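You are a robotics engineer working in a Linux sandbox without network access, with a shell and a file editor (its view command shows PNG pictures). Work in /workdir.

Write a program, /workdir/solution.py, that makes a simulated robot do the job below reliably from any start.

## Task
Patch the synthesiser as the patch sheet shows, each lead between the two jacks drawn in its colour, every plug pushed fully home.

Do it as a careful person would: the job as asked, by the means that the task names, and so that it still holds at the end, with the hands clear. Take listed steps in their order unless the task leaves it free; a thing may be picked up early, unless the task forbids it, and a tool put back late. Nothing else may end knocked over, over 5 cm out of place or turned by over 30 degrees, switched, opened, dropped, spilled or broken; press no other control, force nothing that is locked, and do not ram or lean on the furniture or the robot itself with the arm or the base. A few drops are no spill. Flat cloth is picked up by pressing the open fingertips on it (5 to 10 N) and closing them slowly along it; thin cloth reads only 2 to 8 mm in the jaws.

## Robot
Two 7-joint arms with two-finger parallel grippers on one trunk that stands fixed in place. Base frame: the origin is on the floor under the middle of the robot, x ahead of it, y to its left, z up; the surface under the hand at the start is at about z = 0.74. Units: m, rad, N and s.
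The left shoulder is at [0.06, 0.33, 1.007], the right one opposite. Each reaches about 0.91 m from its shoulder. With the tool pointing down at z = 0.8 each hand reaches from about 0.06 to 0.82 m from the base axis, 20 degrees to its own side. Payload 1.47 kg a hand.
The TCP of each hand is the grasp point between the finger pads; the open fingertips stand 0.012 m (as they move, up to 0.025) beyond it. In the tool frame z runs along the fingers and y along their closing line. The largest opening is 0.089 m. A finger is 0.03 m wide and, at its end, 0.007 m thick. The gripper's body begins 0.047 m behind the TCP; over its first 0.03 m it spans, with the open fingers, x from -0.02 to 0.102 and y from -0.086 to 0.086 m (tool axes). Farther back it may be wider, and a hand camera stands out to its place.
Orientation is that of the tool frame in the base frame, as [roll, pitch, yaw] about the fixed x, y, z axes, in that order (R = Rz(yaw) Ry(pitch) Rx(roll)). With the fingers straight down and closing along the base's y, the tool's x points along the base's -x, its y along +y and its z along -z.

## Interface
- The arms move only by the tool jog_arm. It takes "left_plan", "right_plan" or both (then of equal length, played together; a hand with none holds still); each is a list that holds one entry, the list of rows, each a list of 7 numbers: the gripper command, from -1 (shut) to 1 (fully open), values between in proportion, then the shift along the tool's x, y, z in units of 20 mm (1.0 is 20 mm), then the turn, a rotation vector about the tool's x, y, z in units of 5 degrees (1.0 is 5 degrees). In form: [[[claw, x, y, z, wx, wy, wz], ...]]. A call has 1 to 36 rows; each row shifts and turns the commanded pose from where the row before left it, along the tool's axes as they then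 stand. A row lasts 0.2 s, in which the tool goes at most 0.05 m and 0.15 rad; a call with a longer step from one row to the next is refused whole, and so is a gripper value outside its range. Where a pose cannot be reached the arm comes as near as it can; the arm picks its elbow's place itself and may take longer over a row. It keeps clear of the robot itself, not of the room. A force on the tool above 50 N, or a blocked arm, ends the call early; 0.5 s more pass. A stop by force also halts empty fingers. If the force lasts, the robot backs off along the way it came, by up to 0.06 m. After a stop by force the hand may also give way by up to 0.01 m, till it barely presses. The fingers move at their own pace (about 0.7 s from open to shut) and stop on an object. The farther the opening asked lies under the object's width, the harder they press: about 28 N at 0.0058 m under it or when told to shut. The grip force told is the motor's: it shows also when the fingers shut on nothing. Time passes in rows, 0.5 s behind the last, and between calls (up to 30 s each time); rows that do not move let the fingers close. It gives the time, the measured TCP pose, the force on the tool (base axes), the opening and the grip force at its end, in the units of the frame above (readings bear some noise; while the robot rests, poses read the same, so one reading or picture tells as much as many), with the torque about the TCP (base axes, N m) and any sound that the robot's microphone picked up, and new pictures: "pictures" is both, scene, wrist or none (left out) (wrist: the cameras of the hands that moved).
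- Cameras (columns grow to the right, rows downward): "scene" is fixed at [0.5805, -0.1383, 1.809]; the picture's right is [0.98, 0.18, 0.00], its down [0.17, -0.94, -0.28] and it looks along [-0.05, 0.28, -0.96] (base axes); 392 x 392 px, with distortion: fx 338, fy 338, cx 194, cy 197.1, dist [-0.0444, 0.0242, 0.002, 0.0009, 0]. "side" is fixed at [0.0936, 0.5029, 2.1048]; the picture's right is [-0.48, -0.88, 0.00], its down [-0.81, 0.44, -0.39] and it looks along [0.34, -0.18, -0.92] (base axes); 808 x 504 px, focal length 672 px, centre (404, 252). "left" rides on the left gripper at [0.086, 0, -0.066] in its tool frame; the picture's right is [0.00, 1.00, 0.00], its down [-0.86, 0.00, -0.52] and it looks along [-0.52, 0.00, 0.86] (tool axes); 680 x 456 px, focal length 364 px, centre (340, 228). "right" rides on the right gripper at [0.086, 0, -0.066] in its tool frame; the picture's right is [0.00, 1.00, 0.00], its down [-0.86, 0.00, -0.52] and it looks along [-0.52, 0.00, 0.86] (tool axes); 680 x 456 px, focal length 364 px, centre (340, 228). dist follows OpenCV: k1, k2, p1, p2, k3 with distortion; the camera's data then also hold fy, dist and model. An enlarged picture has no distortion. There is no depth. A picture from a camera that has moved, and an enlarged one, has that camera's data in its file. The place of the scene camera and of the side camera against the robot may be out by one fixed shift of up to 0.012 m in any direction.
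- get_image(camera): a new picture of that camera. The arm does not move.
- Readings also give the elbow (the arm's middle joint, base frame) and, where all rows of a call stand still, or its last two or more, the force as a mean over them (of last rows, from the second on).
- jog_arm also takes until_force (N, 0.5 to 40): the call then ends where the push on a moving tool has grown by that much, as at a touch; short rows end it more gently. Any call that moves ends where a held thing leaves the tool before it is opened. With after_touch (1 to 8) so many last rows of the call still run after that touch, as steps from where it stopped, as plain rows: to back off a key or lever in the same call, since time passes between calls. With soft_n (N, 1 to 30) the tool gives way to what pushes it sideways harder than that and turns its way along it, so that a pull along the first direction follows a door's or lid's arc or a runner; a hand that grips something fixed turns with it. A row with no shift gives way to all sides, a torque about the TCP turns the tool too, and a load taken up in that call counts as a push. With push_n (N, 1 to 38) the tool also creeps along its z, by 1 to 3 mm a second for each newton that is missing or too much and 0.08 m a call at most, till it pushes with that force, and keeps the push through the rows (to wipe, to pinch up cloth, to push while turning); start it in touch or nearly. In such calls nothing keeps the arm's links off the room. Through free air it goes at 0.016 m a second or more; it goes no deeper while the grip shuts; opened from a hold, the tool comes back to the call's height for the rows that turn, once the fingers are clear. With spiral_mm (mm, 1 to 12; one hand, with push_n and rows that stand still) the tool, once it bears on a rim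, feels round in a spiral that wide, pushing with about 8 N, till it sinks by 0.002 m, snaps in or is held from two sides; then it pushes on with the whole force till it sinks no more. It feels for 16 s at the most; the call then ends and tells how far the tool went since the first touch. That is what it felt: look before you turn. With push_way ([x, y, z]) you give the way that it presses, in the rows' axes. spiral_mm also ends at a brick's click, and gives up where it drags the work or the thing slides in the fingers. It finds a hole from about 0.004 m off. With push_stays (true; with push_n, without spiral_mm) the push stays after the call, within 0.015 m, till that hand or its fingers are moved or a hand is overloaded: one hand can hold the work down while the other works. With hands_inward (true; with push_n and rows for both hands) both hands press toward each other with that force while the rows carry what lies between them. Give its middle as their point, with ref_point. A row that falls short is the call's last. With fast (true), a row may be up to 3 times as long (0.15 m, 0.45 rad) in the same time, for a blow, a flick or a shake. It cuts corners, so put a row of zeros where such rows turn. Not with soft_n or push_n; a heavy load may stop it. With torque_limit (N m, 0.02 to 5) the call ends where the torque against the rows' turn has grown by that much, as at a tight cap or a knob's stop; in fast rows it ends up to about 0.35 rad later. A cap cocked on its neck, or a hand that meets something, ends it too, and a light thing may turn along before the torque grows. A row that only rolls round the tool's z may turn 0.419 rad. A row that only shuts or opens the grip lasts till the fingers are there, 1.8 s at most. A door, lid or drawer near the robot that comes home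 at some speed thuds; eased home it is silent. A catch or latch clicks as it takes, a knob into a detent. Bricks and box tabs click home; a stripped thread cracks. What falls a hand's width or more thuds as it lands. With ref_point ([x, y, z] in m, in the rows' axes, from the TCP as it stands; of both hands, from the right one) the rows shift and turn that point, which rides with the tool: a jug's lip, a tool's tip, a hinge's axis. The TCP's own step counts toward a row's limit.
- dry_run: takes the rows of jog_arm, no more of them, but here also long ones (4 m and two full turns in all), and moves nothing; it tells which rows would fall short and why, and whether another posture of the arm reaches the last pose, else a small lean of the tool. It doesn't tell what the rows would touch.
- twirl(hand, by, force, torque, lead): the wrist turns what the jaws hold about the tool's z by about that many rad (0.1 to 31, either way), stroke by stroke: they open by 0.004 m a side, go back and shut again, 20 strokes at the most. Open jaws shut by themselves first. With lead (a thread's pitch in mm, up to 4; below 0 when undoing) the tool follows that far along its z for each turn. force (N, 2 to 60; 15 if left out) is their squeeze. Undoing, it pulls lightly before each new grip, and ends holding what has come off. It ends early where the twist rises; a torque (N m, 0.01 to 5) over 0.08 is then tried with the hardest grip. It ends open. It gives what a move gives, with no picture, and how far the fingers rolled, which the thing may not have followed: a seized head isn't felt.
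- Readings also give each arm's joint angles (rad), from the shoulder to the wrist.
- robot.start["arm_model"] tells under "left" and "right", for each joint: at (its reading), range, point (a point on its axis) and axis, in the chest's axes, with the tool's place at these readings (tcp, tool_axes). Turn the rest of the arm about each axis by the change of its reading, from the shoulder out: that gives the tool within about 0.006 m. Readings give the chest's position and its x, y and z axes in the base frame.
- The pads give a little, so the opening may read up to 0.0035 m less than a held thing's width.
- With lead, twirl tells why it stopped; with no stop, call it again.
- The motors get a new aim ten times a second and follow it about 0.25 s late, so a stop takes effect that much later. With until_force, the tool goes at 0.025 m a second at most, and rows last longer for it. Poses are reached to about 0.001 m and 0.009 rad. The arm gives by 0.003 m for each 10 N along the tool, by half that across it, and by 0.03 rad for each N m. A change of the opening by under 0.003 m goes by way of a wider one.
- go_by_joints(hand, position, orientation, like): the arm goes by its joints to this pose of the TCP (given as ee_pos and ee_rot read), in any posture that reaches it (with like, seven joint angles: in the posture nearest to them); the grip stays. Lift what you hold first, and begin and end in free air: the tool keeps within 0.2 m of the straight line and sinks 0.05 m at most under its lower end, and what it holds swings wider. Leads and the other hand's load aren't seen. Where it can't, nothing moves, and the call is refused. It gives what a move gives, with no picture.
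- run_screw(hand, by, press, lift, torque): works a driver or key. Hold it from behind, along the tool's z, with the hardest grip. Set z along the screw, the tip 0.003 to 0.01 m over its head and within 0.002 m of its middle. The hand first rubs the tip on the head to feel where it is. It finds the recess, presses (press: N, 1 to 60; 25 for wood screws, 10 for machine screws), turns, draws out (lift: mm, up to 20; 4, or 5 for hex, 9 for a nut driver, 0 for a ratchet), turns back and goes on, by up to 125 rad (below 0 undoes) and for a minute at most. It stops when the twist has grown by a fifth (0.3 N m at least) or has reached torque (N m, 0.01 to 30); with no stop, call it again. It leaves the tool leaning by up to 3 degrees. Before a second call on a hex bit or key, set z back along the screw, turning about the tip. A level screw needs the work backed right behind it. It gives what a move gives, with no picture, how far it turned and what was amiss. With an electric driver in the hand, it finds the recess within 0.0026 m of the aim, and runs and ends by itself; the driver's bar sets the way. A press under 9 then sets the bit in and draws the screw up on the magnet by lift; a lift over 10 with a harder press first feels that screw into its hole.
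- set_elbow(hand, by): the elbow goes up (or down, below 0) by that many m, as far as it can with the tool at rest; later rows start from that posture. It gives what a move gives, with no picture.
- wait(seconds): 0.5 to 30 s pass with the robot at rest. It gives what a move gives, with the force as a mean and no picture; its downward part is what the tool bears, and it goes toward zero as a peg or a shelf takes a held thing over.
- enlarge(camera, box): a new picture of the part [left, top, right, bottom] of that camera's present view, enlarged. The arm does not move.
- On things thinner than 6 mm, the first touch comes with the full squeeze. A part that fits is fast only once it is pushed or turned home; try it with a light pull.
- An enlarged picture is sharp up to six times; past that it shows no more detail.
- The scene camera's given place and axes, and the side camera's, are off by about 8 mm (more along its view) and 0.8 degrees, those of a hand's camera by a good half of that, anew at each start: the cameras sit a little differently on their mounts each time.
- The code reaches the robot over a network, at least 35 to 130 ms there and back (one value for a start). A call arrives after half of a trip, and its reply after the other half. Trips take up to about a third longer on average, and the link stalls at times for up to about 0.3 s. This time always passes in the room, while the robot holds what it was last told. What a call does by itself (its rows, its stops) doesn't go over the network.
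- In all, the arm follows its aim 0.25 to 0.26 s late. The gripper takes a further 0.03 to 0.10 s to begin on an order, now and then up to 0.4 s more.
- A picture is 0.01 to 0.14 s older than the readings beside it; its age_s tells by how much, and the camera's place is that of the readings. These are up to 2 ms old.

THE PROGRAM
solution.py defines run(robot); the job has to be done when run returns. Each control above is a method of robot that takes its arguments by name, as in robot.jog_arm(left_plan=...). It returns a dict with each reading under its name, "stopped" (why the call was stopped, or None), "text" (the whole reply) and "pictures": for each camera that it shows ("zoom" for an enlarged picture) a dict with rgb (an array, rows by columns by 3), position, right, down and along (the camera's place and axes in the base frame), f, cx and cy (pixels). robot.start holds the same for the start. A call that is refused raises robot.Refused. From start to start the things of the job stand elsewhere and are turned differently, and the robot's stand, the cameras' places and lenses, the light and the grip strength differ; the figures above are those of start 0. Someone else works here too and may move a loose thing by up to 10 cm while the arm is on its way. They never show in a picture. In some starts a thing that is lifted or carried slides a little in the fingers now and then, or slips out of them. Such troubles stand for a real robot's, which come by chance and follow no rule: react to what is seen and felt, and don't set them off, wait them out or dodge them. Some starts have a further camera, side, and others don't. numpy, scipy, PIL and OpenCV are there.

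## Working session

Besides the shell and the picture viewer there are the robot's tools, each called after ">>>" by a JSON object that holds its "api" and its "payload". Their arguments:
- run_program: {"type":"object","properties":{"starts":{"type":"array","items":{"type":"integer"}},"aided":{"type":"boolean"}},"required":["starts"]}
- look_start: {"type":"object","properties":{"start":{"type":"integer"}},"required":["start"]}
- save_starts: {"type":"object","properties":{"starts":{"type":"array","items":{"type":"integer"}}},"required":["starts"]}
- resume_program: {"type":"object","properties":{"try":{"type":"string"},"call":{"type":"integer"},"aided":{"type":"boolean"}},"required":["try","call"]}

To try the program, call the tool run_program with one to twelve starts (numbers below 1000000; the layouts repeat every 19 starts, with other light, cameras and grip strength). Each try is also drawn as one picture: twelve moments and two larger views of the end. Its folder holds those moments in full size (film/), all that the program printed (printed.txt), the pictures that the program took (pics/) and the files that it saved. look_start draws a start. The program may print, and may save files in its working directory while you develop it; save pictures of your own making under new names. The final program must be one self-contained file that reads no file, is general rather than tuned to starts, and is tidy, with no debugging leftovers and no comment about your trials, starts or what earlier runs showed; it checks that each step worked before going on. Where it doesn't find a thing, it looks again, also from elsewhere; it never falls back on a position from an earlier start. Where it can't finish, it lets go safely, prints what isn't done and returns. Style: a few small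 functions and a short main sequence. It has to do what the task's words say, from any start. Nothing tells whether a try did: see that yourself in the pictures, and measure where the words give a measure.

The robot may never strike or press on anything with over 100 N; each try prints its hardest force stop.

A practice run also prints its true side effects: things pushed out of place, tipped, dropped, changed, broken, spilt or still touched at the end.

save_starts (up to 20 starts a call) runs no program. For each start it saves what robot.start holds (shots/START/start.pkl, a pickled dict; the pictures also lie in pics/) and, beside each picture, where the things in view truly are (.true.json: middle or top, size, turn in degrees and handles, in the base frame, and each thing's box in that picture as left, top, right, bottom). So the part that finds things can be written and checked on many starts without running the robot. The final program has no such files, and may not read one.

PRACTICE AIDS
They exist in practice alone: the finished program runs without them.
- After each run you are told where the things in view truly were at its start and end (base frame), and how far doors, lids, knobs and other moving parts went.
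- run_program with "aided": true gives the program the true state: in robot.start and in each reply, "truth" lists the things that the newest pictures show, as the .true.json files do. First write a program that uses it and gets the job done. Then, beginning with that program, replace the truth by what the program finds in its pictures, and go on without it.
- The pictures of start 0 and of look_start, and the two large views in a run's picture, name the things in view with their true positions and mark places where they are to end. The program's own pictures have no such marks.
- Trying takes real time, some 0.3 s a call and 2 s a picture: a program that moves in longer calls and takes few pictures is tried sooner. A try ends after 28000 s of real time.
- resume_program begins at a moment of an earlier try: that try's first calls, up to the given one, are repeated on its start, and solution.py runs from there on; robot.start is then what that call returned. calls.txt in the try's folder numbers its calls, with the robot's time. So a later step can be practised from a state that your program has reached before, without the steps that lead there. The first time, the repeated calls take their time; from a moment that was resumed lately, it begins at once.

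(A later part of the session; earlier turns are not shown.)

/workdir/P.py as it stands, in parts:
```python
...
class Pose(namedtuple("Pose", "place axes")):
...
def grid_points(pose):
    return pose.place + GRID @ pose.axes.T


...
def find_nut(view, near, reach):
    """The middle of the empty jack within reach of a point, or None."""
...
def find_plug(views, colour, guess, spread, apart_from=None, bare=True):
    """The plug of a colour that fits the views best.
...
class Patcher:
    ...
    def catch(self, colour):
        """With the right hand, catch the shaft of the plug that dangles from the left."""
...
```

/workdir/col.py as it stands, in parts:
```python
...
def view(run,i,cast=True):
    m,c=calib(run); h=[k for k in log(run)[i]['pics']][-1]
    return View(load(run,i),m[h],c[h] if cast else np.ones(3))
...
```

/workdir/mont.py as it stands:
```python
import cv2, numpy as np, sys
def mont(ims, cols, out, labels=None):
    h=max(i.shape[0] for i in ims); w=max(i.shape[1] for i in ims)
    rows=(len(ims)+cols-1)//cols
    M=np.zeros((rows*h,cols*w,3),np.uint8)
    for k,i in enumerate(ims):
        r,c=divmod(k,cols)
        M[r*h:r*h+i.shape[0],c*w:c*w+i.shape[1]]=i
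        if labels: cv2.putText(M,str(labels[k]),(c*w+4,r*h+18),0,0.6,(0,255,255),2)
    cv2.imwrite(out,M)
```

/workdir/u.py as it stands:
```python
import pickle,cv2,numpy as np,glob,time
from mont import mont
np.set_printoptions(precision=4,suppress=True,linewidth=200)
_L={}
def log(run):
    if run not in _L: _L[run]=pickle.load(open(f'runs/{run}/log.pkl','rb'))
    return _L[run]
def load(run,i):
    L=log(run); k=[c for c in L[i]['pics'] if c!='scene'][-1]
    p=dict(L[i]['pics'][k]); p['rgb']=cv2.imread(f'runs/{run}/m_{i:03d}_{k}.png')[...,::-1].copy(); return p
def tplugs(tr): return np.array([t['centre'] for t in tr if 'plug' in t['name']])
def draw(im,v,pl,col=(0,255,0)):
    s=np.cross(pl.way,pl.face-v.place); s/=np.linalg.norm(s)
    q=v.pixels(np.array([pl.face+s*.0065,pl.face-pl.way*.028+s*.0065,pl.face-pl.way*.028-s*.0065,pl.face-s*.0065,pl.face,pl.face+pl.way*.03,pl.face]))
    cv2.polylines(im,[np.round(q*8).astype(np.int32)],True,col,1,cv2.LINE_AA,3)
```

View /workdir/v/a.png

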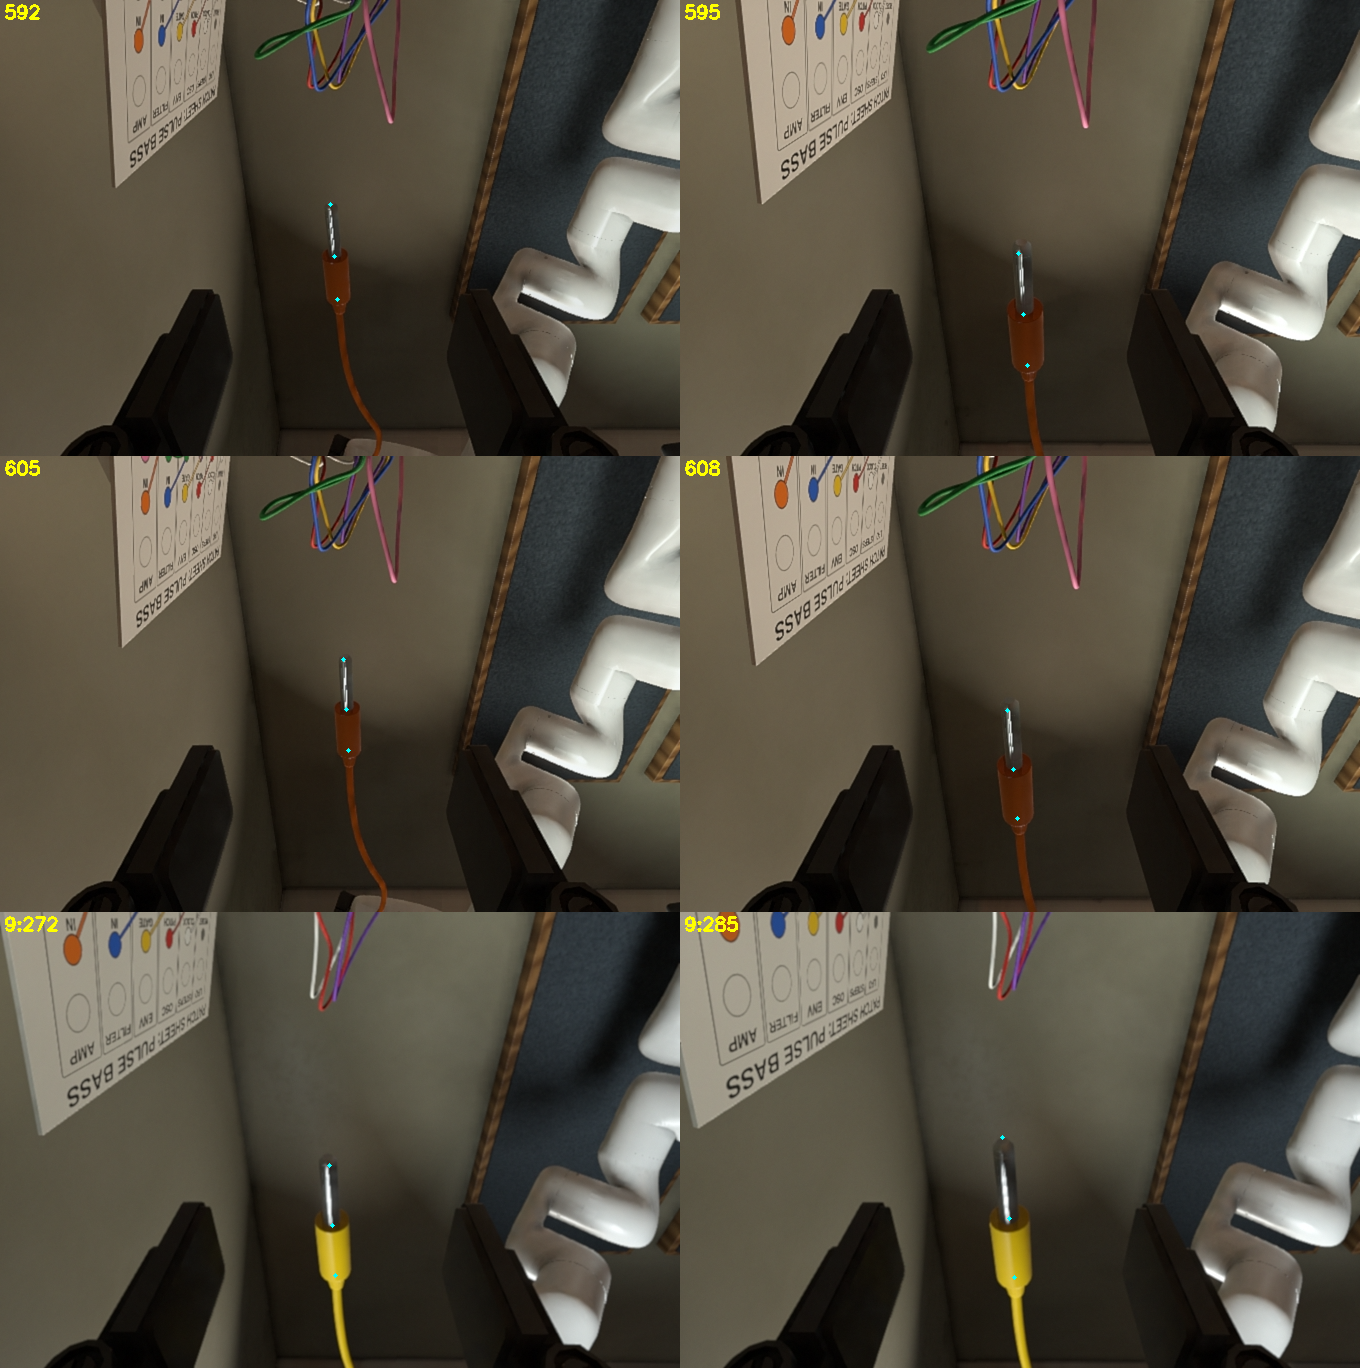

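```bash
cd /workdir && cat > t15.py <<'E'
import P,sys
from col import *
from multiprocessing import Pool
def one(a):
    run,i,j=a; L=log(run); r1,r2=L[i],L[j]
    v1,v2=view(run,r1['args'][0][0][1]),view(run,r2['args'][0][0][1]); col=r1['args'][1]
    p=P.find_plug([v1,v2],col,P.Pose(*r2['args'][2]),(0.03,0.04,0.035,30,25))
    left=[r for r in L[:j] if 'left_ee_pos' in r][-1]['left_ee_pos']
    tr=L[r2['args'][0][0][1]].get('truth'); t=np.full(3,np.nan)
    if tr and col in('white','red','purple','yellow','blue'):
        T=tplugs(tr)
        if len(T):
            c=T[np.linalg.norm(T-p.face,axis=1).argmin()]+.005*p.way
            if np.linalg.norm(c-p.face)<.04: t=c
    return run,j,col,np.array(left),r1['out'],r2['out'],p,t
jobs=[]
for d in sorted(glob.glob('runs/02[2345]_*')):
    try: L=log(d[5:])
    except: continue
    I=[i for i,r in enumerate(L) if r['name']=='find_plug' and r['who'].endswith('catch')]
    jobs+=[(d[5:],i,j) for i,j in zip(I,I[1:]) if j==i+3 and L[i+1]['who'].endswith('catch.move') and L[j]['args'][3][0]==.02]
print(len(jobs))
R=Pool(2).map(one,jobs); pickle.dump(R,open('x/catch.pkl','wb'))
E
time python3 t15.py; cat > t16.py <<'E'
from u import *
import P
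R=pickle.load(open('x/catch.pkl','rb'))
np.set_printoptions(precision=1,suppress=True,linewidth=160)
for name,get in (('first',lambda r:r[4][0]),('second',lambda r:r[5][0]),('joint',lambda r:r[6].face),('truth',lambda r:r[7])):
    X=np.array([get(r)-r[3] for r in R])*1000; print(name,'rel left pct 0,2,50,98,100:',np.nanpercentile(X,[0,2,50,98,100],axis=0).T.tolist().__repr__()[:0],np.nanpercentile(X,[0,2,50,98,100],axis=0).T.round(0).tolist())
    E=np.array([get(r)-r[7] for r in R])*1000; E=E[~np.isnan(E[:,0])]
    print('    err',len(E),np.percentile(np.abs(E),[50,90,100],axis=0).T.round(1).tolist())
F=np.array([[r[5][2],r[6].fit] for r in R]); print(np.percentile(F,[0,2,10,50],axis=0).T.round(2).tolist())
for r in sorted(R,key=lambda r:r[6].fit)[:6]+sorted(R,key=lambda r:-np.linalg.norm(r[6].face-r[5][0]))[:10]: print(r[0],r[1],r[2],round(r[5][2],2),round(r[6].fit,2),(r[5][0]-r[3])*1000,(r[6].face-r[3])*1000,(r[7]-r[3])*1000)
E
python3 t16.py
```

```text
263
first rel left pct 0,2,50,98,100:  [[-54.0, -52.0, -40.0, -31.0, -23.0], [-25.0, -8.0, 10.0, 31.0, 36.0], [-287.0, -286.0, -274.0, -259.0, -256.0]]
    err 31 [[0.9, 2.3, 6.0], [4.6, 17.9, 24.6], [4.9, 15.6, 21.6]]
second rel left pct 0,2,50,98,100:  [[-53.0, -52.0, -41.0, -36.0, -22.0], [-11.0, -7.0, 9.0, 25.0, 40.0], [-288.0, -286.0, -275.0, -257.0, -253.0]]
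    err 31 [[0.3, 0.9, 1.9], [2.7, 10.3, 21.3], [3.6, 12.7, 25.0]]
joint rel left pct 0,2,50,98,100:  [[-52.0, -52.0, -40.0, -33.0, -22.0], [-17.0, -10.0, 7.0, 25.0, 35.0], [-291.0, -287.0, -276.0, -261.0, -251.0]]
    err 31 [[0.5, 1.7, 5.9], [1.5, 5.5, 10.9], [2.6, 8.2, 13.3]]
truth rel left pct 0,2,50,98,100:  [[-52.0, -52.0, -41.0, -37.0, -37.0], [-10.0, -9.0, -5.0, 15.0, 17.0], [-287.0, -287.0, -278.0, -275.0, -274.0]]
    err 31 [[0.0, 0.0, 0.0], [0.0, 0.0, 0.0], [0.0, 0.0, 0.0]]
[[0.43, 0.53, 0.66, 0.82], [0.33, 0.43, 0.5, 0.73]]
023_start1009 539 orange 0.43 0.33 [ -43.4    0.7 -272.5] [ -41.2    0.4 -275.7] [nan nan nan]
025_start3016 67 white 0.68 0.35 [ -51.3    5.2 -286.7] [ -32.6   28.5 -284.4] [nan nan nan]
023_start1022 472 pink 0.56 0.38 [ -44.9    8.1 -271.9] [ -41.5    8.4 -273.2] [nan nan nan]
025_start3010 67 white 0.66 0.42 [ -44.    13.6 -272.5] [ -44.    11.9 -274.2] [nan nan nan]
025_start3014 286 yellow 0.61 0.43 [ -39.     2.6 -264.5] [ -39.9  -17.  -289.1] [nan nan nan]
024_start5 63 white 0.69 0.43 [ -41.7    9.6 -278.3] [ -39.    11.  -276.4] [ -42.    10.3 -277.7]
024_start9 273 yellow 0.79 0.8 [ -40.7   13.9 -253.1] [ -40.8   -8.6 -277.5] [ -40.5   -7.4 -278.1]
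025_start3009 609 orange 0.6 0.59 [ -40.    13.7 -257. ] [ -40.9   -7.8 -281.2] [nan nan nan]
025_start3014 136 red 0.8 0.43 [ -40.6   25.7 -273.6] [ -29.7   -3.1 -282.7] [nan nan nan]
025_start3009 596 orange 0.58 0.55 [ -39.4   16.1 -252.9] [ -39.5   -4.5 -276.7] [nan nan nan]
025_start3014 286 yellow 0.61 0.43 [ -39.     2.6 -264.5] [ -39.9  -17.  -289.1] [nan nan nan]
025_start3005 135 red 0.87 0.65 [ -42.1   13.1 -271.4] [ -38.4   34.6 -250.5] [nan nan nan]
025_start3016 67 white 0.68 0.35 [ -51.3    5.2 -286.7] [ -32.6   28.5 -284.4] [nan nan nan]
025_start3017 212 purple 0.85 0.66 [ -42.     1.5 -274.5] [ -40.3   19.7 -255.8] [nan nan nan]
025_start3016 287 yellow 0.86 0.65 [ -37.8   -4.3 -276.2] [ -35.    12.  -257.6] [nan nan nan]
025_start3009 291 yellow 0.55 0.6 [ -40.5   11.4 -257. ] [ -40.1   -5.1 -274.9] [nan nan nan]
real	5m40.552s
user	11m6.227s
sys	0m1.135s
```

```bash
cd /workdir && python3 - <<'E'
from u import *
import P
R=pickle.load(open('x/catch.pkl','rb'))
np.set_printoptions(precision=0,suppress=True,linewidth=160)
for c in P.TONES:
    X=np.array([r[7]-r[3] for r in R if r[2]==c])*1000; X=X[~np.isnan(X[:,0])]
    Y=np.array([r[6].face-r[3] for r in R if r[2]==c and r[6].fit>.72])*1000
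    print(c,'truth z',X[:,2],'y',X[:,1],'| good joint z',len(Y),np.percentile(Y[:,2],[0,10,50,90,100]) if len(Y) else '')
E
```

```text
white truth z [-276. -277. -277. -278. -278. -274.] y [11. 10.  8. 10. 10. 10.] | good joint z 4 [-286. -286. -280. -272. -270.]
pink truth z [] y [] | good joint z 14 [-288. -286. -276. -272. -271.]
red truth z [-287. -275. -286. -275. -277. -278.] y [13. 17. 13.  8.  8. 10.] | good joint z 16 [-286. -286. -279. -273. -268.]
orange truth z [] y [] | good joint z 18 [-282. -279. -276. -264. -260.]
yellow truth z [-277. -278. -278. -279. -279. -278. -278.] y [-9. -5. -8. -6. -8. -7. -9.] | good joint z 20 [-281. -280. -276. -271. -265.]
green truth z [] y [] | good joint z 22 [-287. -284. -275. -270. -269.]
blue truth z [-286. -285. -280. -285. -287. -286.] y [-5. -5. -4. -6. -7. -7.] | good joint z 28 [-286. -285. -283. -274. -273.]
purple truth z [-279. -279. -279. -279. -286. -278.] y [ -7.  -7.  -7.  -7.  -7. -10.] | good joint z 17 [-287. -285. -278. -274. -274.]
```

```bash
cd /workdir && ls runs/025_start3002 | grep -v '^m_' ; ls runs/025_start3002/film; cat insp.py | head -30
```

```text
calls.txt
film
film.png
log.pkl
pics
printed.txt
solution.py
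00_0s.png
01_58s.png
02_85s.png
03_135s.png
04_178s.png
05_256s.png
06_326s.png
07_455s.png
08_573s.png
09_788s.png
10_949s.png
11_1091s.png
import sys
from u import *
import P
from col import view
def foot(v,jack,colour):
    facing=P.azimuth_of(v.place-jack)
    pts=[[jack+P.heading(facing+s)*.0065+P.UP*h for s in (-35,0,35)] for h in (0.002,0.004,0.006)]
    return P.colour_match(v.sample(np.array(pts)),colour).mean()
def shape(v,jack,colour):
    f=jack+np.mgrid[-1:2,-1:2,-1:4].reshape(3,-1).T/1000
    return P.plug_scores(v,colour,f,np.tile(-P.UP,(len(f),1)),0.6,False).max()
for run in sys.argv[1:]:
    L=log(run)
    for i,r in enumerate(L):
        if r['name']=='sits_home':
            (_,k),jack,c=r['args']; v=view(run,k); print(f"{k}:{c[0]}{np.round(jack[:2]*100).astype(int).tolist()} {foot(v,jack,c):.2f} {shape(v,jack,c):.2f}".replace(', ',','),end=' | ')
    print()
```

View /workdir/runs/025_start3013/film.png

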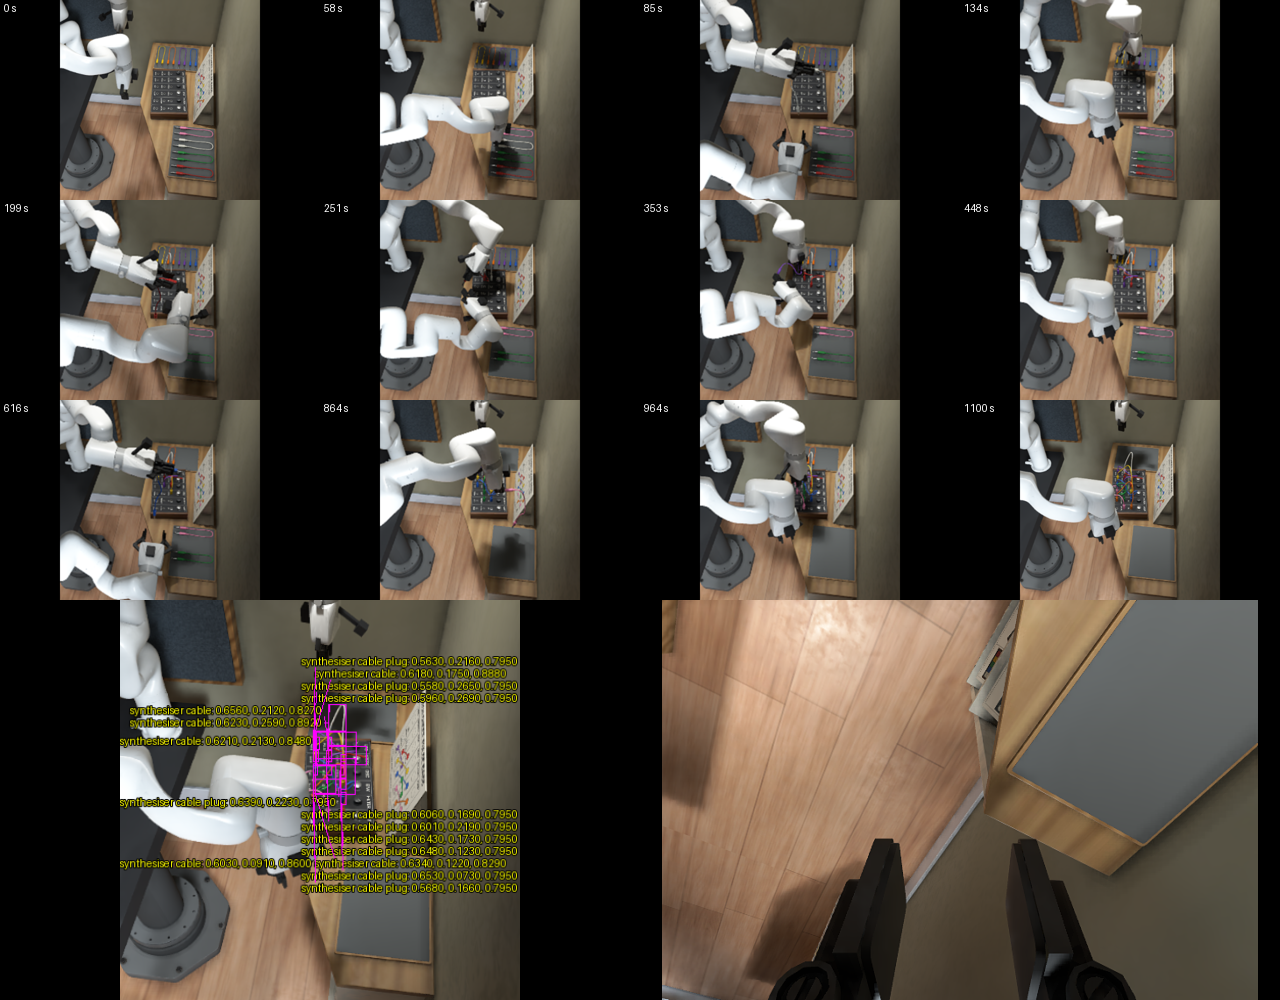

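```bash
cd /workdir && python3 - <<'E'
from u import *
import glob
ims=[];names=[]
for d in sorted(glob.glob('runs/025_*')):
    L=log(d[5:])
    sn=sum('snap' in str(r.get('heard')) for r in L); other={str(r.get('heard')) for r in L if r.get('heard') and 'snap' not in str(r.get('heard'))}
    z=[r['left_ee_pos'][2] for r in L if r['who'].endswith('insert.push') and 'snap' in str(r.get('heard'))]
    sheet=[r['out'] for r in L if r['name']=='read_sheet'][-1]
    print(d[9:],'snaps',sn,other,'z',np.round([min(z),max(z)],3),sheet=={'white':[1,5],'red':[4,8],'purple':[0,7],'yellow':[3,11],'blue':[6,14],'green':[10,13],'pink':[9,16],'orange':[12,17]})
    f=glob.glob(d+'/m_*_zoom.png')
    if f: ims.append(cv2.resize(cv2.imread(f[-1]),(440,440))); names.append(d[-4:])
mont(ims,4,'v/a.png',names)
E
```

```text
start3002 snaps 16 set() z [0.823 0.828] True
start3003 snaps 16 set() z [0.823 0.827] True
start3004 snaps 16 set() z [0.823 0.827] True
start3005 snaps 16 set() z [0.822 0.825] True
start3008 snaps 16 set() z [0.815 0.818] True
start3009 snaps 14 set() z [0.824 0.83 ] True
start3010 snaps 16 set() z [0.815 0.824] True
start3012 snaps 16 set() z [0.823 0.828] True
start3013 snaps 16 set() z [0.824 0.828] True
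start3014 snaps 16 set() z [0.824 0.827] True
start3016 snaps 16 set() z [0.822 0.828] True
start3017 snaps 16 set() z [0.823 0.827] True
```

View /workdir/v/a.png

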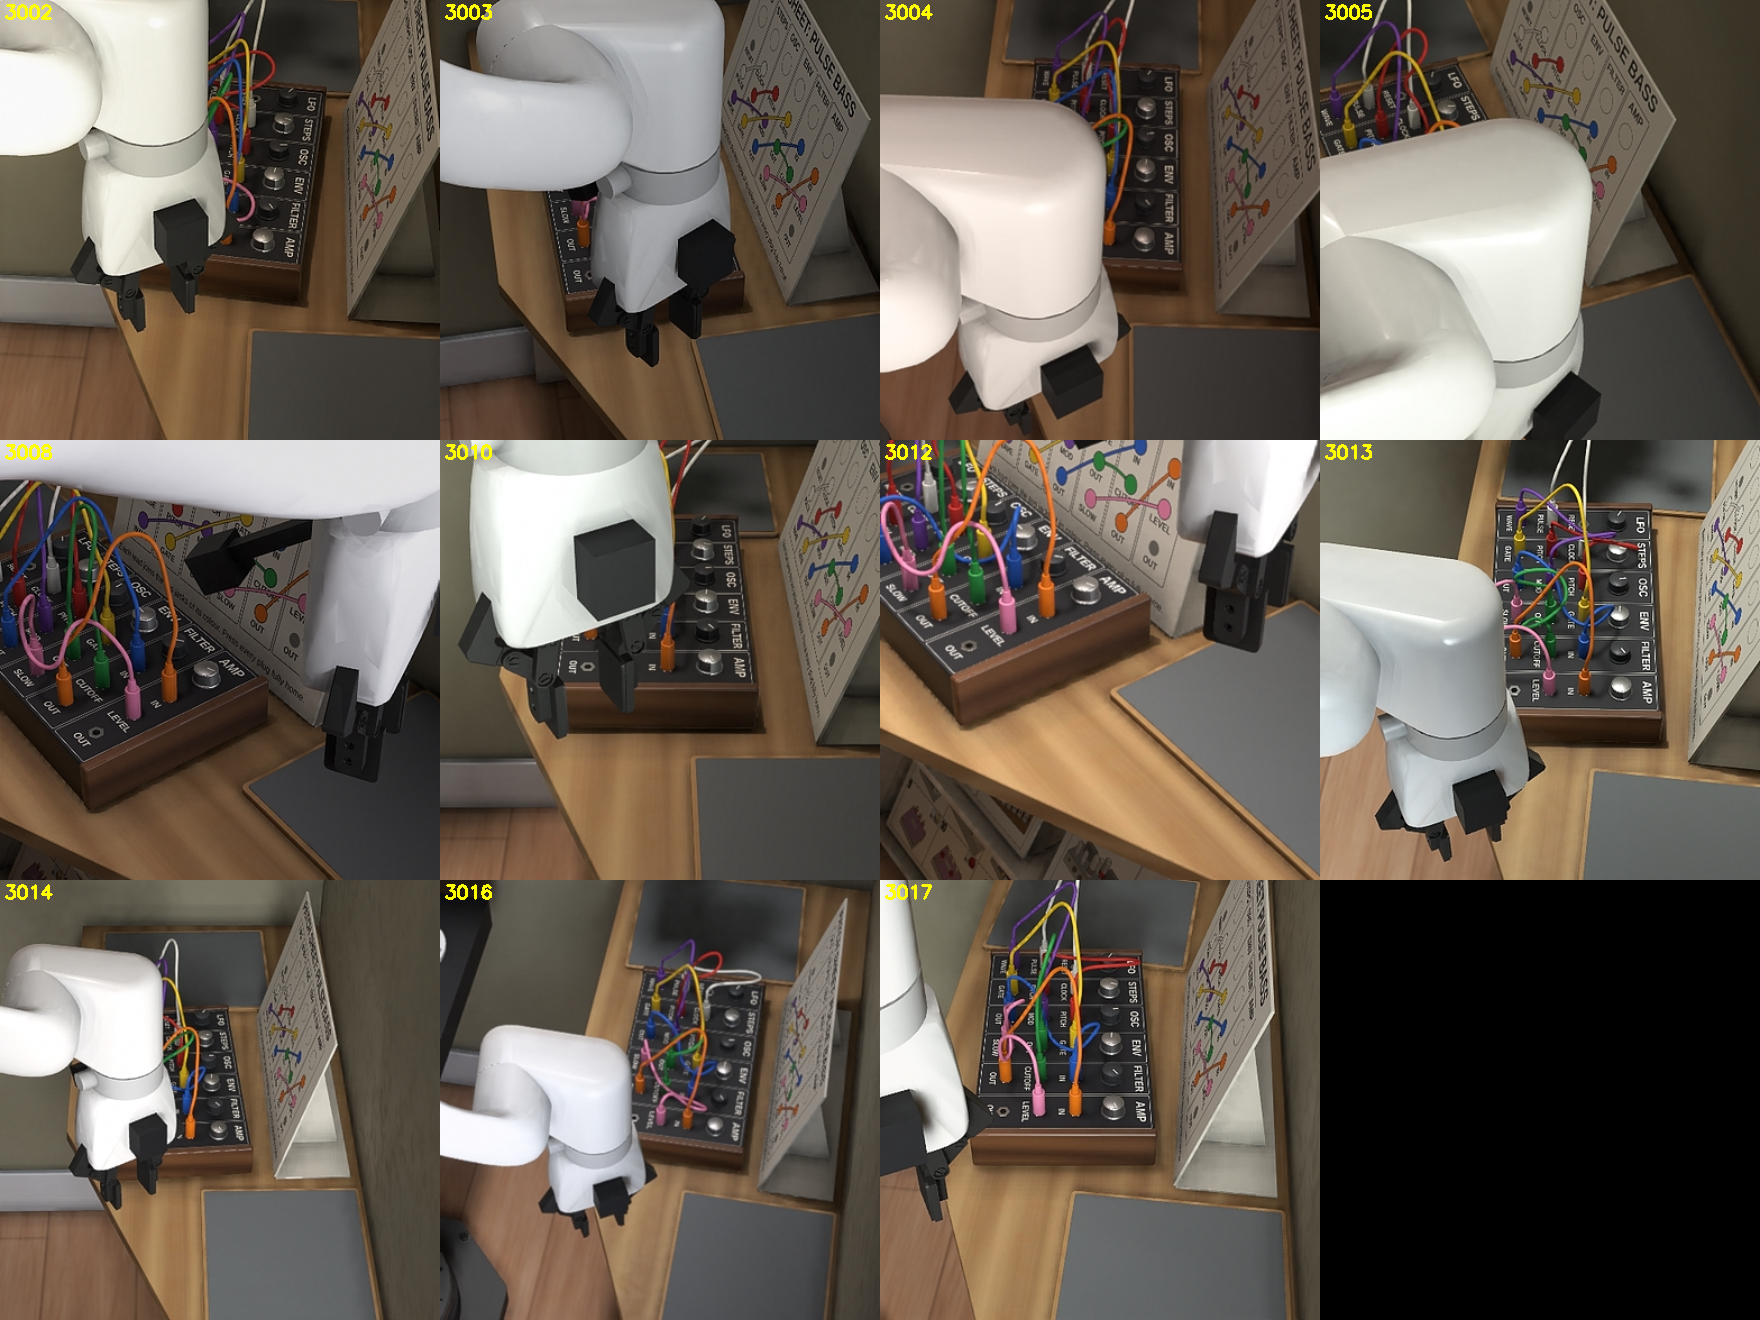

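```bash
cd /workdir && cat > t17.py <<'E'
import P,sys
from col import *
n=0;fp=[];seen={}
for d in sorted(glob.glob('runs/02[0-3]_*')):
    run=d[5:]
    try: L=log(run)
    except: continue
    K=sorted({r['args'][0][1] for r in L if r['name']=='sits_home'})[:7]
    for k in K:
        mp=[r for r in L[k:k+4] if r['name']=='match_panel'][-1]
        J=P.grid_points(P.Pose(*mp['out'][0])); v=view(run,k)
        hits=[i for i in range(18) if P.find_nut(v,J[i],.003) is not None]; n+=1
        seen.setdefault(run,[]).append(hits)
for r,h in seen.items(): print(r,open('runs/'+r+'/printed.txt').read().strip().split('\n')[-2][-45:],h)
E
python3 t17.py
```

```text
020_start0 All leads are patched. [[0, 1, 2, 3, 4, 6, 7, 8, 9, 10, 11, 12, 13, 14, 16, 17]]
020_start10 All leads are patched. [[0, 1, 2, 3, 4, 5, 6, 7, 8, 9, 10, 11, 12, 13, 14, 16, 17], [0, 1, 2, 3, 4, 5, 6, 7, 8, 9, 10, 11, 12, 13, 14, 16, 17], [0, 1, 2, 3, 4, 5, 6, 7, 8, 9, 10, 11, 12, 13, 14, 16, 17], [0, 1, 2, 3, 5, 6, 7, 8, 9, 10, 11, 12, 13, 14, 16, 17], [0, 2, 3, 4, 5, 6, 7, 8, 9, 10, 11, 12, 13, 14, 15, 16, 17]]
020_start12 All leads are patched. [[0, 1, 2, 3, 4, 5, 6, 8, 9, 10, 11, 12, 13, 14, 15, 16, 17], [0, 1, 2, 3, 4, 5, 6, 8, 9, 10, 11, 12, 13, 14, 15, 16, 17]]
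020_start13 All leads are patched. [[0, 1, 2, 3, 4, 5, 6, 7, 8, 9, 10, 11, 12, 13, 14, 15, 16, 17], [0, 2, 3, 4, 5, 6, 7, 8, 9, 10, 11, 12, 13, 14, 15, 16, 17]]
020_start3 Not patched: white. [[0, 1, 2, 3, 4, 5, 6, 7, 8, 9, 11, 12, 14, 15, 16, 17], [0, 1, 2, 3, 4, 5, 6, 7, 8, 9, 10, 11, 12, 14, 15, 16, 17], [0, 1, 2, 3, 4, 5, 6, 7, 8, 9, 10, 11, 12, 13, 14, 16, 17], [0, 1, 2, 3, 4, 5, 6, 7, 8, 9, 11, 12, 13, 14, 15, 16, 17], [0, 1, 2, 3, 4, 5, 6, 7, 8, 9, 11, 12, 14, 15, 16, 17], [0, 1, 2, 3, 4, 5, 6, 7, 8, 9, 10, 11, 12, 14, 15, 16, 17], [0, 1, 2, 3, 4, 5, 6, 7, 8, 9, 10, 11, 12, 13, 14, 15, 16, 17]]
020_start5 All leads are patched. [[0, 1, 2, 3, 4, 5, 6, 7, 8, 9, 10, 11, 12, 13, 14, 16, 17], [0, 1, 2, 3, 4, 6, 7, 8, 9, 10, 11, 12, 13, 14, 16, 17], [0, 1, 2, 3, 4, 5, 6, 7, 9, 10, 11, 12, 13, 14, 15, 16, 17], [0, 2, 3, 4, 6, 7, 8, 9, 10, 11, 12, 13, 14, 16, 17], [0, 2, 3, 4, 5, 6, 7, 9, 10, 11, 12, 13, 14, 15, 16, 17], [0, 2, 3, 6, 7, 9, 10, 11, 12, 13, 14, 15, 16, 17]]
020_start8 All leads are patched. [[0, 1, 2, 3, 4, 5, 6, 7, 8, 9, 10, 11, 12, 13, 14, 16, 17], [0, 1, 2, 4, 6, 7, 8, 9, 10, 11, 12, 13, 14, 15, 16, 17], [0, 1, 2, 3, 4, 5, 6, 7, 8, 9, 10, 12, 13, 14, 16, 17], [0, 2, 4, 5, 6, 7, 8, 9, 10, 12, 13, 14, 15, 16, 17]]
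021_start101 All leads are patched. [[0, 1, 2, 3, 5, 8, 10, 11, 12, 13, 16, 17], [1, 2, 3, 5, 7, 8, 15, 16, 17], [0, 1, 2, 5, 14, 15, 16], [1, 2, 3, 5, 7, 11, 12, 13, 14, 15, 17]]
021_start1234 All leads are patched. [[2, 3, 4, 7, 15], [0, 1, 2, 3, 5, 6, 7, 8, 12, 13, 15, 17], [0, 1, 2, 3], [2, 5, 15, 16, 17], [2, 10, 13, 15, 16], [0, 2, 4, 7, 10, 12, 15, 16, 17], [2, 3, 7, 9, 10, 15]]
021_start222 All leads are patched. [[0, 1, 2, 3, 4, 5, 6, 8, 10, 11, 12, 13], [0, 1, 2, 4, 5, 7, 9, 10, 12, 13, 14, 15, 16, 17], [0, 1, 2, 5, 8, 10, 12, 13, 15, 16], [1, 2, 4, 5, 6, 7, 10, 11, 12, 13, 14, 15, 16, 17], [10, 12, 13, 14, 15, 16], [1, 2, 3, 4, 10, 12, 13, 15], [2, 3, 4, 6, 7, 9, 10, 13, 14, 15]]
021_start24680 Not patched: green. [[0, 2, 3, 4, 8, 9, 10, 11, 13, 14, 17], [0, 1, 2, 4, 5, 7, 8, 9, 10, 11, 12, 13, 14, 15, 16, 17], [1, 2, 3, 5, 10, 12, 13, 15, 17], [1, 2, 5, 9, 10, 11, 12, 13, 14, 15, 16, 17], [2, 3, 6, 8, 9, 10, 11, 12, 13, 15, 16, 17], [1, 2, 3, 4, 5, 7, 8, 9, 10, 11, 12, 13, 14, 15, 16, 17], [1, 2, 3, 4, 5, 6, 7, 9, 10, 11, 13, 14, 15, 16, 17]]
021_start333 Not patched: white, red, purple, pink. [[5, 8, 9, 16], [10, 11, 13, 14, 15], [12, 14, 15, 17], [2, 4, 11], [5, 6, 7, 9, 10, 11, 12, 15, 17], [8, 10, 11, 13, 14, 16, 17], [2, 7, 10, 11, 15, 16]]
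021_start45 All leads are patched. [[1, 2, 3, 4, 5, 9, 10, 12, 13, 16], [2, 5, 8, 9, 10, 11, 12, 15, 17], [0, 1, 4, 5, 6, 7, 14, 15], [0, 1, 2, 3, 5, 11, 15, 16, 17], [1, 2, 8, 14, 15], [1, 2, 8, 12, 13, 14, 15, 16]]
021_start48 Not patched: orange. [[0, 1, 2, 3, 5, 6, 7, 10, 11, 17], [1, 2, 3, 4, 5, 7, 8, 9, 10, 12, 15, 16, 17], [0, 1, 2, 7, 13, 17], [1, 2, 3, 5, 12, 13, 14, 15, 16, 17], [2, 5, 8, 15, 16, 17], [0, 1, 2, 7, 8, 10, 11, 12, 14, 15, 16, 17], [0, 1, 2, 3, 4, 5, 6, 7, 10, 11, 17]]
021_start5678 d, purple, yellow, blue, green, pink, orange. [[], [4, 9], [], [], [], [13, 16], []]
021_start58 All leads are patched. [[1, 2, 4, 6, 7, 10, 11, 16], [0, 1, 2, 3, 4, 5, 7, 11, 12, 13, 14, 15, 16, 17], [0, 2, 5, 7, 8, 9, 11, 12, 14, 16, 17], [2, 5, 11, 15, 17], [2, 5, 6, 10, 13, 15]]
021_start777777 d, purple, yellow, blue, green, pink, orange. [[7, 12], [0, 5, 6, 7, 9, 12, 13, 14, 15], [2, 3, 4, 5, 11, 15, 16], [0, 2, 3, 5, 9, 11, 12, 14, 15, 17], [6, 9, 12, 13], [5, 12, 13, 14], [3, 12]]
023_start1009 All leads are patched. [[0, 1, 2, 3, 6, 7, 10, 11, 12, 13, 14, 16, 17], [1, 2, 3, 4, 5, 7, 8, 9, 13, 15, 16], [0, 1, 2, 3, 4, 5, 12, 15, 16], [1, 2, 5, 7, 9, 11, 12, 13, 14, 15, 16, 17], [2, 11, 12, 13, 15, 16], [2, 3, 4, 5, 7, 8, 9, 12, 13, 14, 15, 16, 17]]
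023_start1011 t go into its jack; its plug was not gripped. [[1, 2, 3, 4, 6, 7, 8, 10, 11, 12, 15, 17], [0, 1, 2, 3, 5, 6, 7, 8, 11, 12, 14, 15, 16, 17], [0, 1, 2, 3, 7, 8, 11, 12, 13], [2, 4, 5, 11, 15, 16, 17], [2, 3, 10, 11, 14, 15, 16]]
023_start1012 t go into its jack; its plug was not gripped. [[1, 2, 3, 4, 6, 7, 10, 11, 12, 17], [0, 2, 3, 4, 5, 7, 8, 9, 11, 13, 14, 15, 17], [2, 3, 10, 11], [0, 2, 3, 11, 14, 15, 16, 17], [2, 3, 11, 14, 15, 16]]
023_start1015 All leads are patched. [[0, 1, 2, 3, 4, 6, 7, 8, 10, 11, 12, 13], [1, 2, 5, 6, 7, 8, 9, 14, 15, 16], [0, 3, 5, 7, 9, 13], [0, 2, 4, 11, 13, 15, 17], [2, 15, 16]]
023_start1016 t go into its jack; its plug was not gripped. [[0, 2, 3, 4, 5, 7, 11, 13], [1, 2, 3, 4, 5, 9, 11, 15, 16, 17], [0, 1, 2, 3, 5, 6, 7, 8, 11, 13, 14, 17], [2, 3, 5, 11, 15, 16, 17], [3, 7, 8, 11, 13, 14, 15, 17], [2, 3, 4, 5, 6, 7, 8, 10, 11, 12, 14, 15]]
023_start1017 All leads are patched. [[0, 1, 2, 3, 4, 6, 10, 11, 12, 16], [2, 4, 5, 6, 7, 12, 13, 14, 15, 16, 17], [0, 1, 2, 5, 7, 13, 15, 16], [1, 2, 4, 5, 11, 15, 17], [6, 9, 10, 11, 14, 15], [2, 4, 7, 8, 11, 12, 14, 15]]
023_start1019 All leads are patched. [[1, 2, 3, 6, 7, 9, 11, 12, 14], [0, 2, 4, 5, 6, 7, 8, 11, 12, 13, 14, 15], [0, 1, 2, 6, 7, 8, 10, 14, 17], [2, 5, 6, 11, 12, 13, 15, 16, 17], [2, 7, 8, 14, 15]]
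023_start1020 All leads are patched. [[1, 2, 4, 5, 7, 12, 15], [0, 2, 3, 5, 11, 12, 14, 15, 16, 17], [1, 2, 3, 6, 8, 10, 13, 15, 17], [1, 2, 5, 11, 15, 16, 17], [1, 5, 7, 8, 10, 15], [2, 4, 6, 7, 13, 15, 16, 17]]
023_start1022 All leads are patched. [[1, 2, 3, 4, 7, 8, 10, 11, 12, 15], [0, 2, 4, 5, 6, 9, 11, 12, 14, 15, 16, 17], [1, 2, 3, 5, 6, 8, 9, 11, 12, 14, 16, 17], [2, 4, 5, 11, 13, 15], [2, 8, 10, 11, 12, 13, 14, 15, 17], [4, 13, 14, 15], [2, 3, 7, 9, 11, 12, 15]]
023_start1025 t go into its jack; its plug was not gripped. [[1, 2, 3, 4, 5, 6, 7, 8, 10, 11, 13, 14, 15], [0, 2, 4, 5, 6, 8, 11, 14, 15, 16, 17], [0, 1, 2, 3, 5, 6, 7, 8, 12, 14, 17], [2, 4, 5, 6, 7, 11, 14, 15, 16], [7, 12, 13, 14, 15, 17], [2, 4, 5, 6, 7, 13, 14, 15], [2, 4, 5, 6, 7, 10, 11, 14, 15]]
```

```bash
cd /workdir && python3 - <<'E'
from u import *
import glob
for d in sorted(glob.glob('runs/02[13]_*')):
    try: L=log(d[5:])
    except: continue
    K=[i for i,r in enumerate(L) if r['name']=='sits_home']
    if not K: continue
    S=[r for r in L if r['name']=='calibrate'][-1]['out'][0][0]
    end=K[0]
    for k in K:
        if k-end<25: end=k
    M=[r for r in L[K[0]-8:end] if 'left_elbow' in r]
    print(d[9:],'elbow %.3f'%max(r['left_elbow'][1]-S[1] for r in M),'Fmax %.1f'%max(np.linalg.norm(r[h+'_force']) for r in M for h in('left','right')),'zmin %.3f'%min(r[h+'_ee_pos'][2] for r in M for h in('left','right')),[r['stopped'][:30] for r in M if r['stopped']],'t %.0f'%(M[-1]['time_s']-M[0]['time_s']),'left',sum(1 for r in L[end-16:end+1] if r['name']=='sits_home' and not r['out'] and r['args'][0]==L[end]['args'][0]))
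E
```

```text
start101 elbow 0.158 Fmax 1.3 zmin 0.824 ['stopped in row 3 (left hand): '] t 35 left 0
start1234 elbow 0.185 Fmax 4.9 zmin 0.822 ['stopped in row 3 (left hand): ', 'stopped in row 13 (left hand):'] t 120 left 0
start222 elbow 0.192 Fmax 1.5 zmin 0.825 ['stopped in row 3 (left hand): '] t 57 left 2
start24680 elbow 0.187 Fmax 1.4 zmin 0.840 [] t 52 left 2
start333 elbow 0.185 Fmax 1.7 zmin 0.808 [] t 54 left 14
start45 elbow 0.149 Fmax 1.9 zmin 0.824 ['stopped in row 3 (left hand): '] t 64 left 0
start48 elbow 0.187 Fmax 1.8 zmin 0.879 [] t 47 left 0
start5678 elbow 0.222 Fmax 1.6 zmin 0.989 [] t 47 left 14
start58 elbow 0.185 Fmax 1.7 zmin 0.825 ['stopped in row 3 (left hand): '] t 47 left 0
start777777 elbow 0.250 Fmax 1.8 zmin 0.849 [] t 51 left 9
start1009 elbow 0.168 Fmax 1.9 zmin 0.822 ['stopped in row 3 (left hand): '] t 53 left 0
start1011 elbow 0.195 Fmax 1.7 zmin 0.824 ['stopped in row 3 (left hand): '] t 44 left 0
start1012 elbow 0.180 Fmax 1.6 zmin 0.821 ['stopped in row 3 (left hand): '] t 47 left 0
start1015 elbow 0.127 Fmax 1.5 zmin 0.824 ['stopped in row 3 (left hand): '] t 45 left 0
start1016 elbow 0.189 Fmax 1.9 zmin 0.824 [] t 53 left 0
start1017 elbow 0.185 Fmax 1.5 zmin 0.823 ['stopped in row 3 (left hand): '] t 54 left 0
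start1019 elbow 0.237 Fmax 1.4 zmin 0.818 [] t 49 left 0
start1020 elbow 0.189 Fmax 2.1 zmin 0.824 ['stopped in row 3 (left hand): '] t 57 left 0
start1022 elbow 0.232 Fmax 1.4 zmin 0.824 ['stopped in row 3 (left hand): '] t 60 left 2
start1025 elbow 0.182 Fmax 1.4 zmin 0.823 ['stopped in row 3 (left hand): '] t 59 left 1
```

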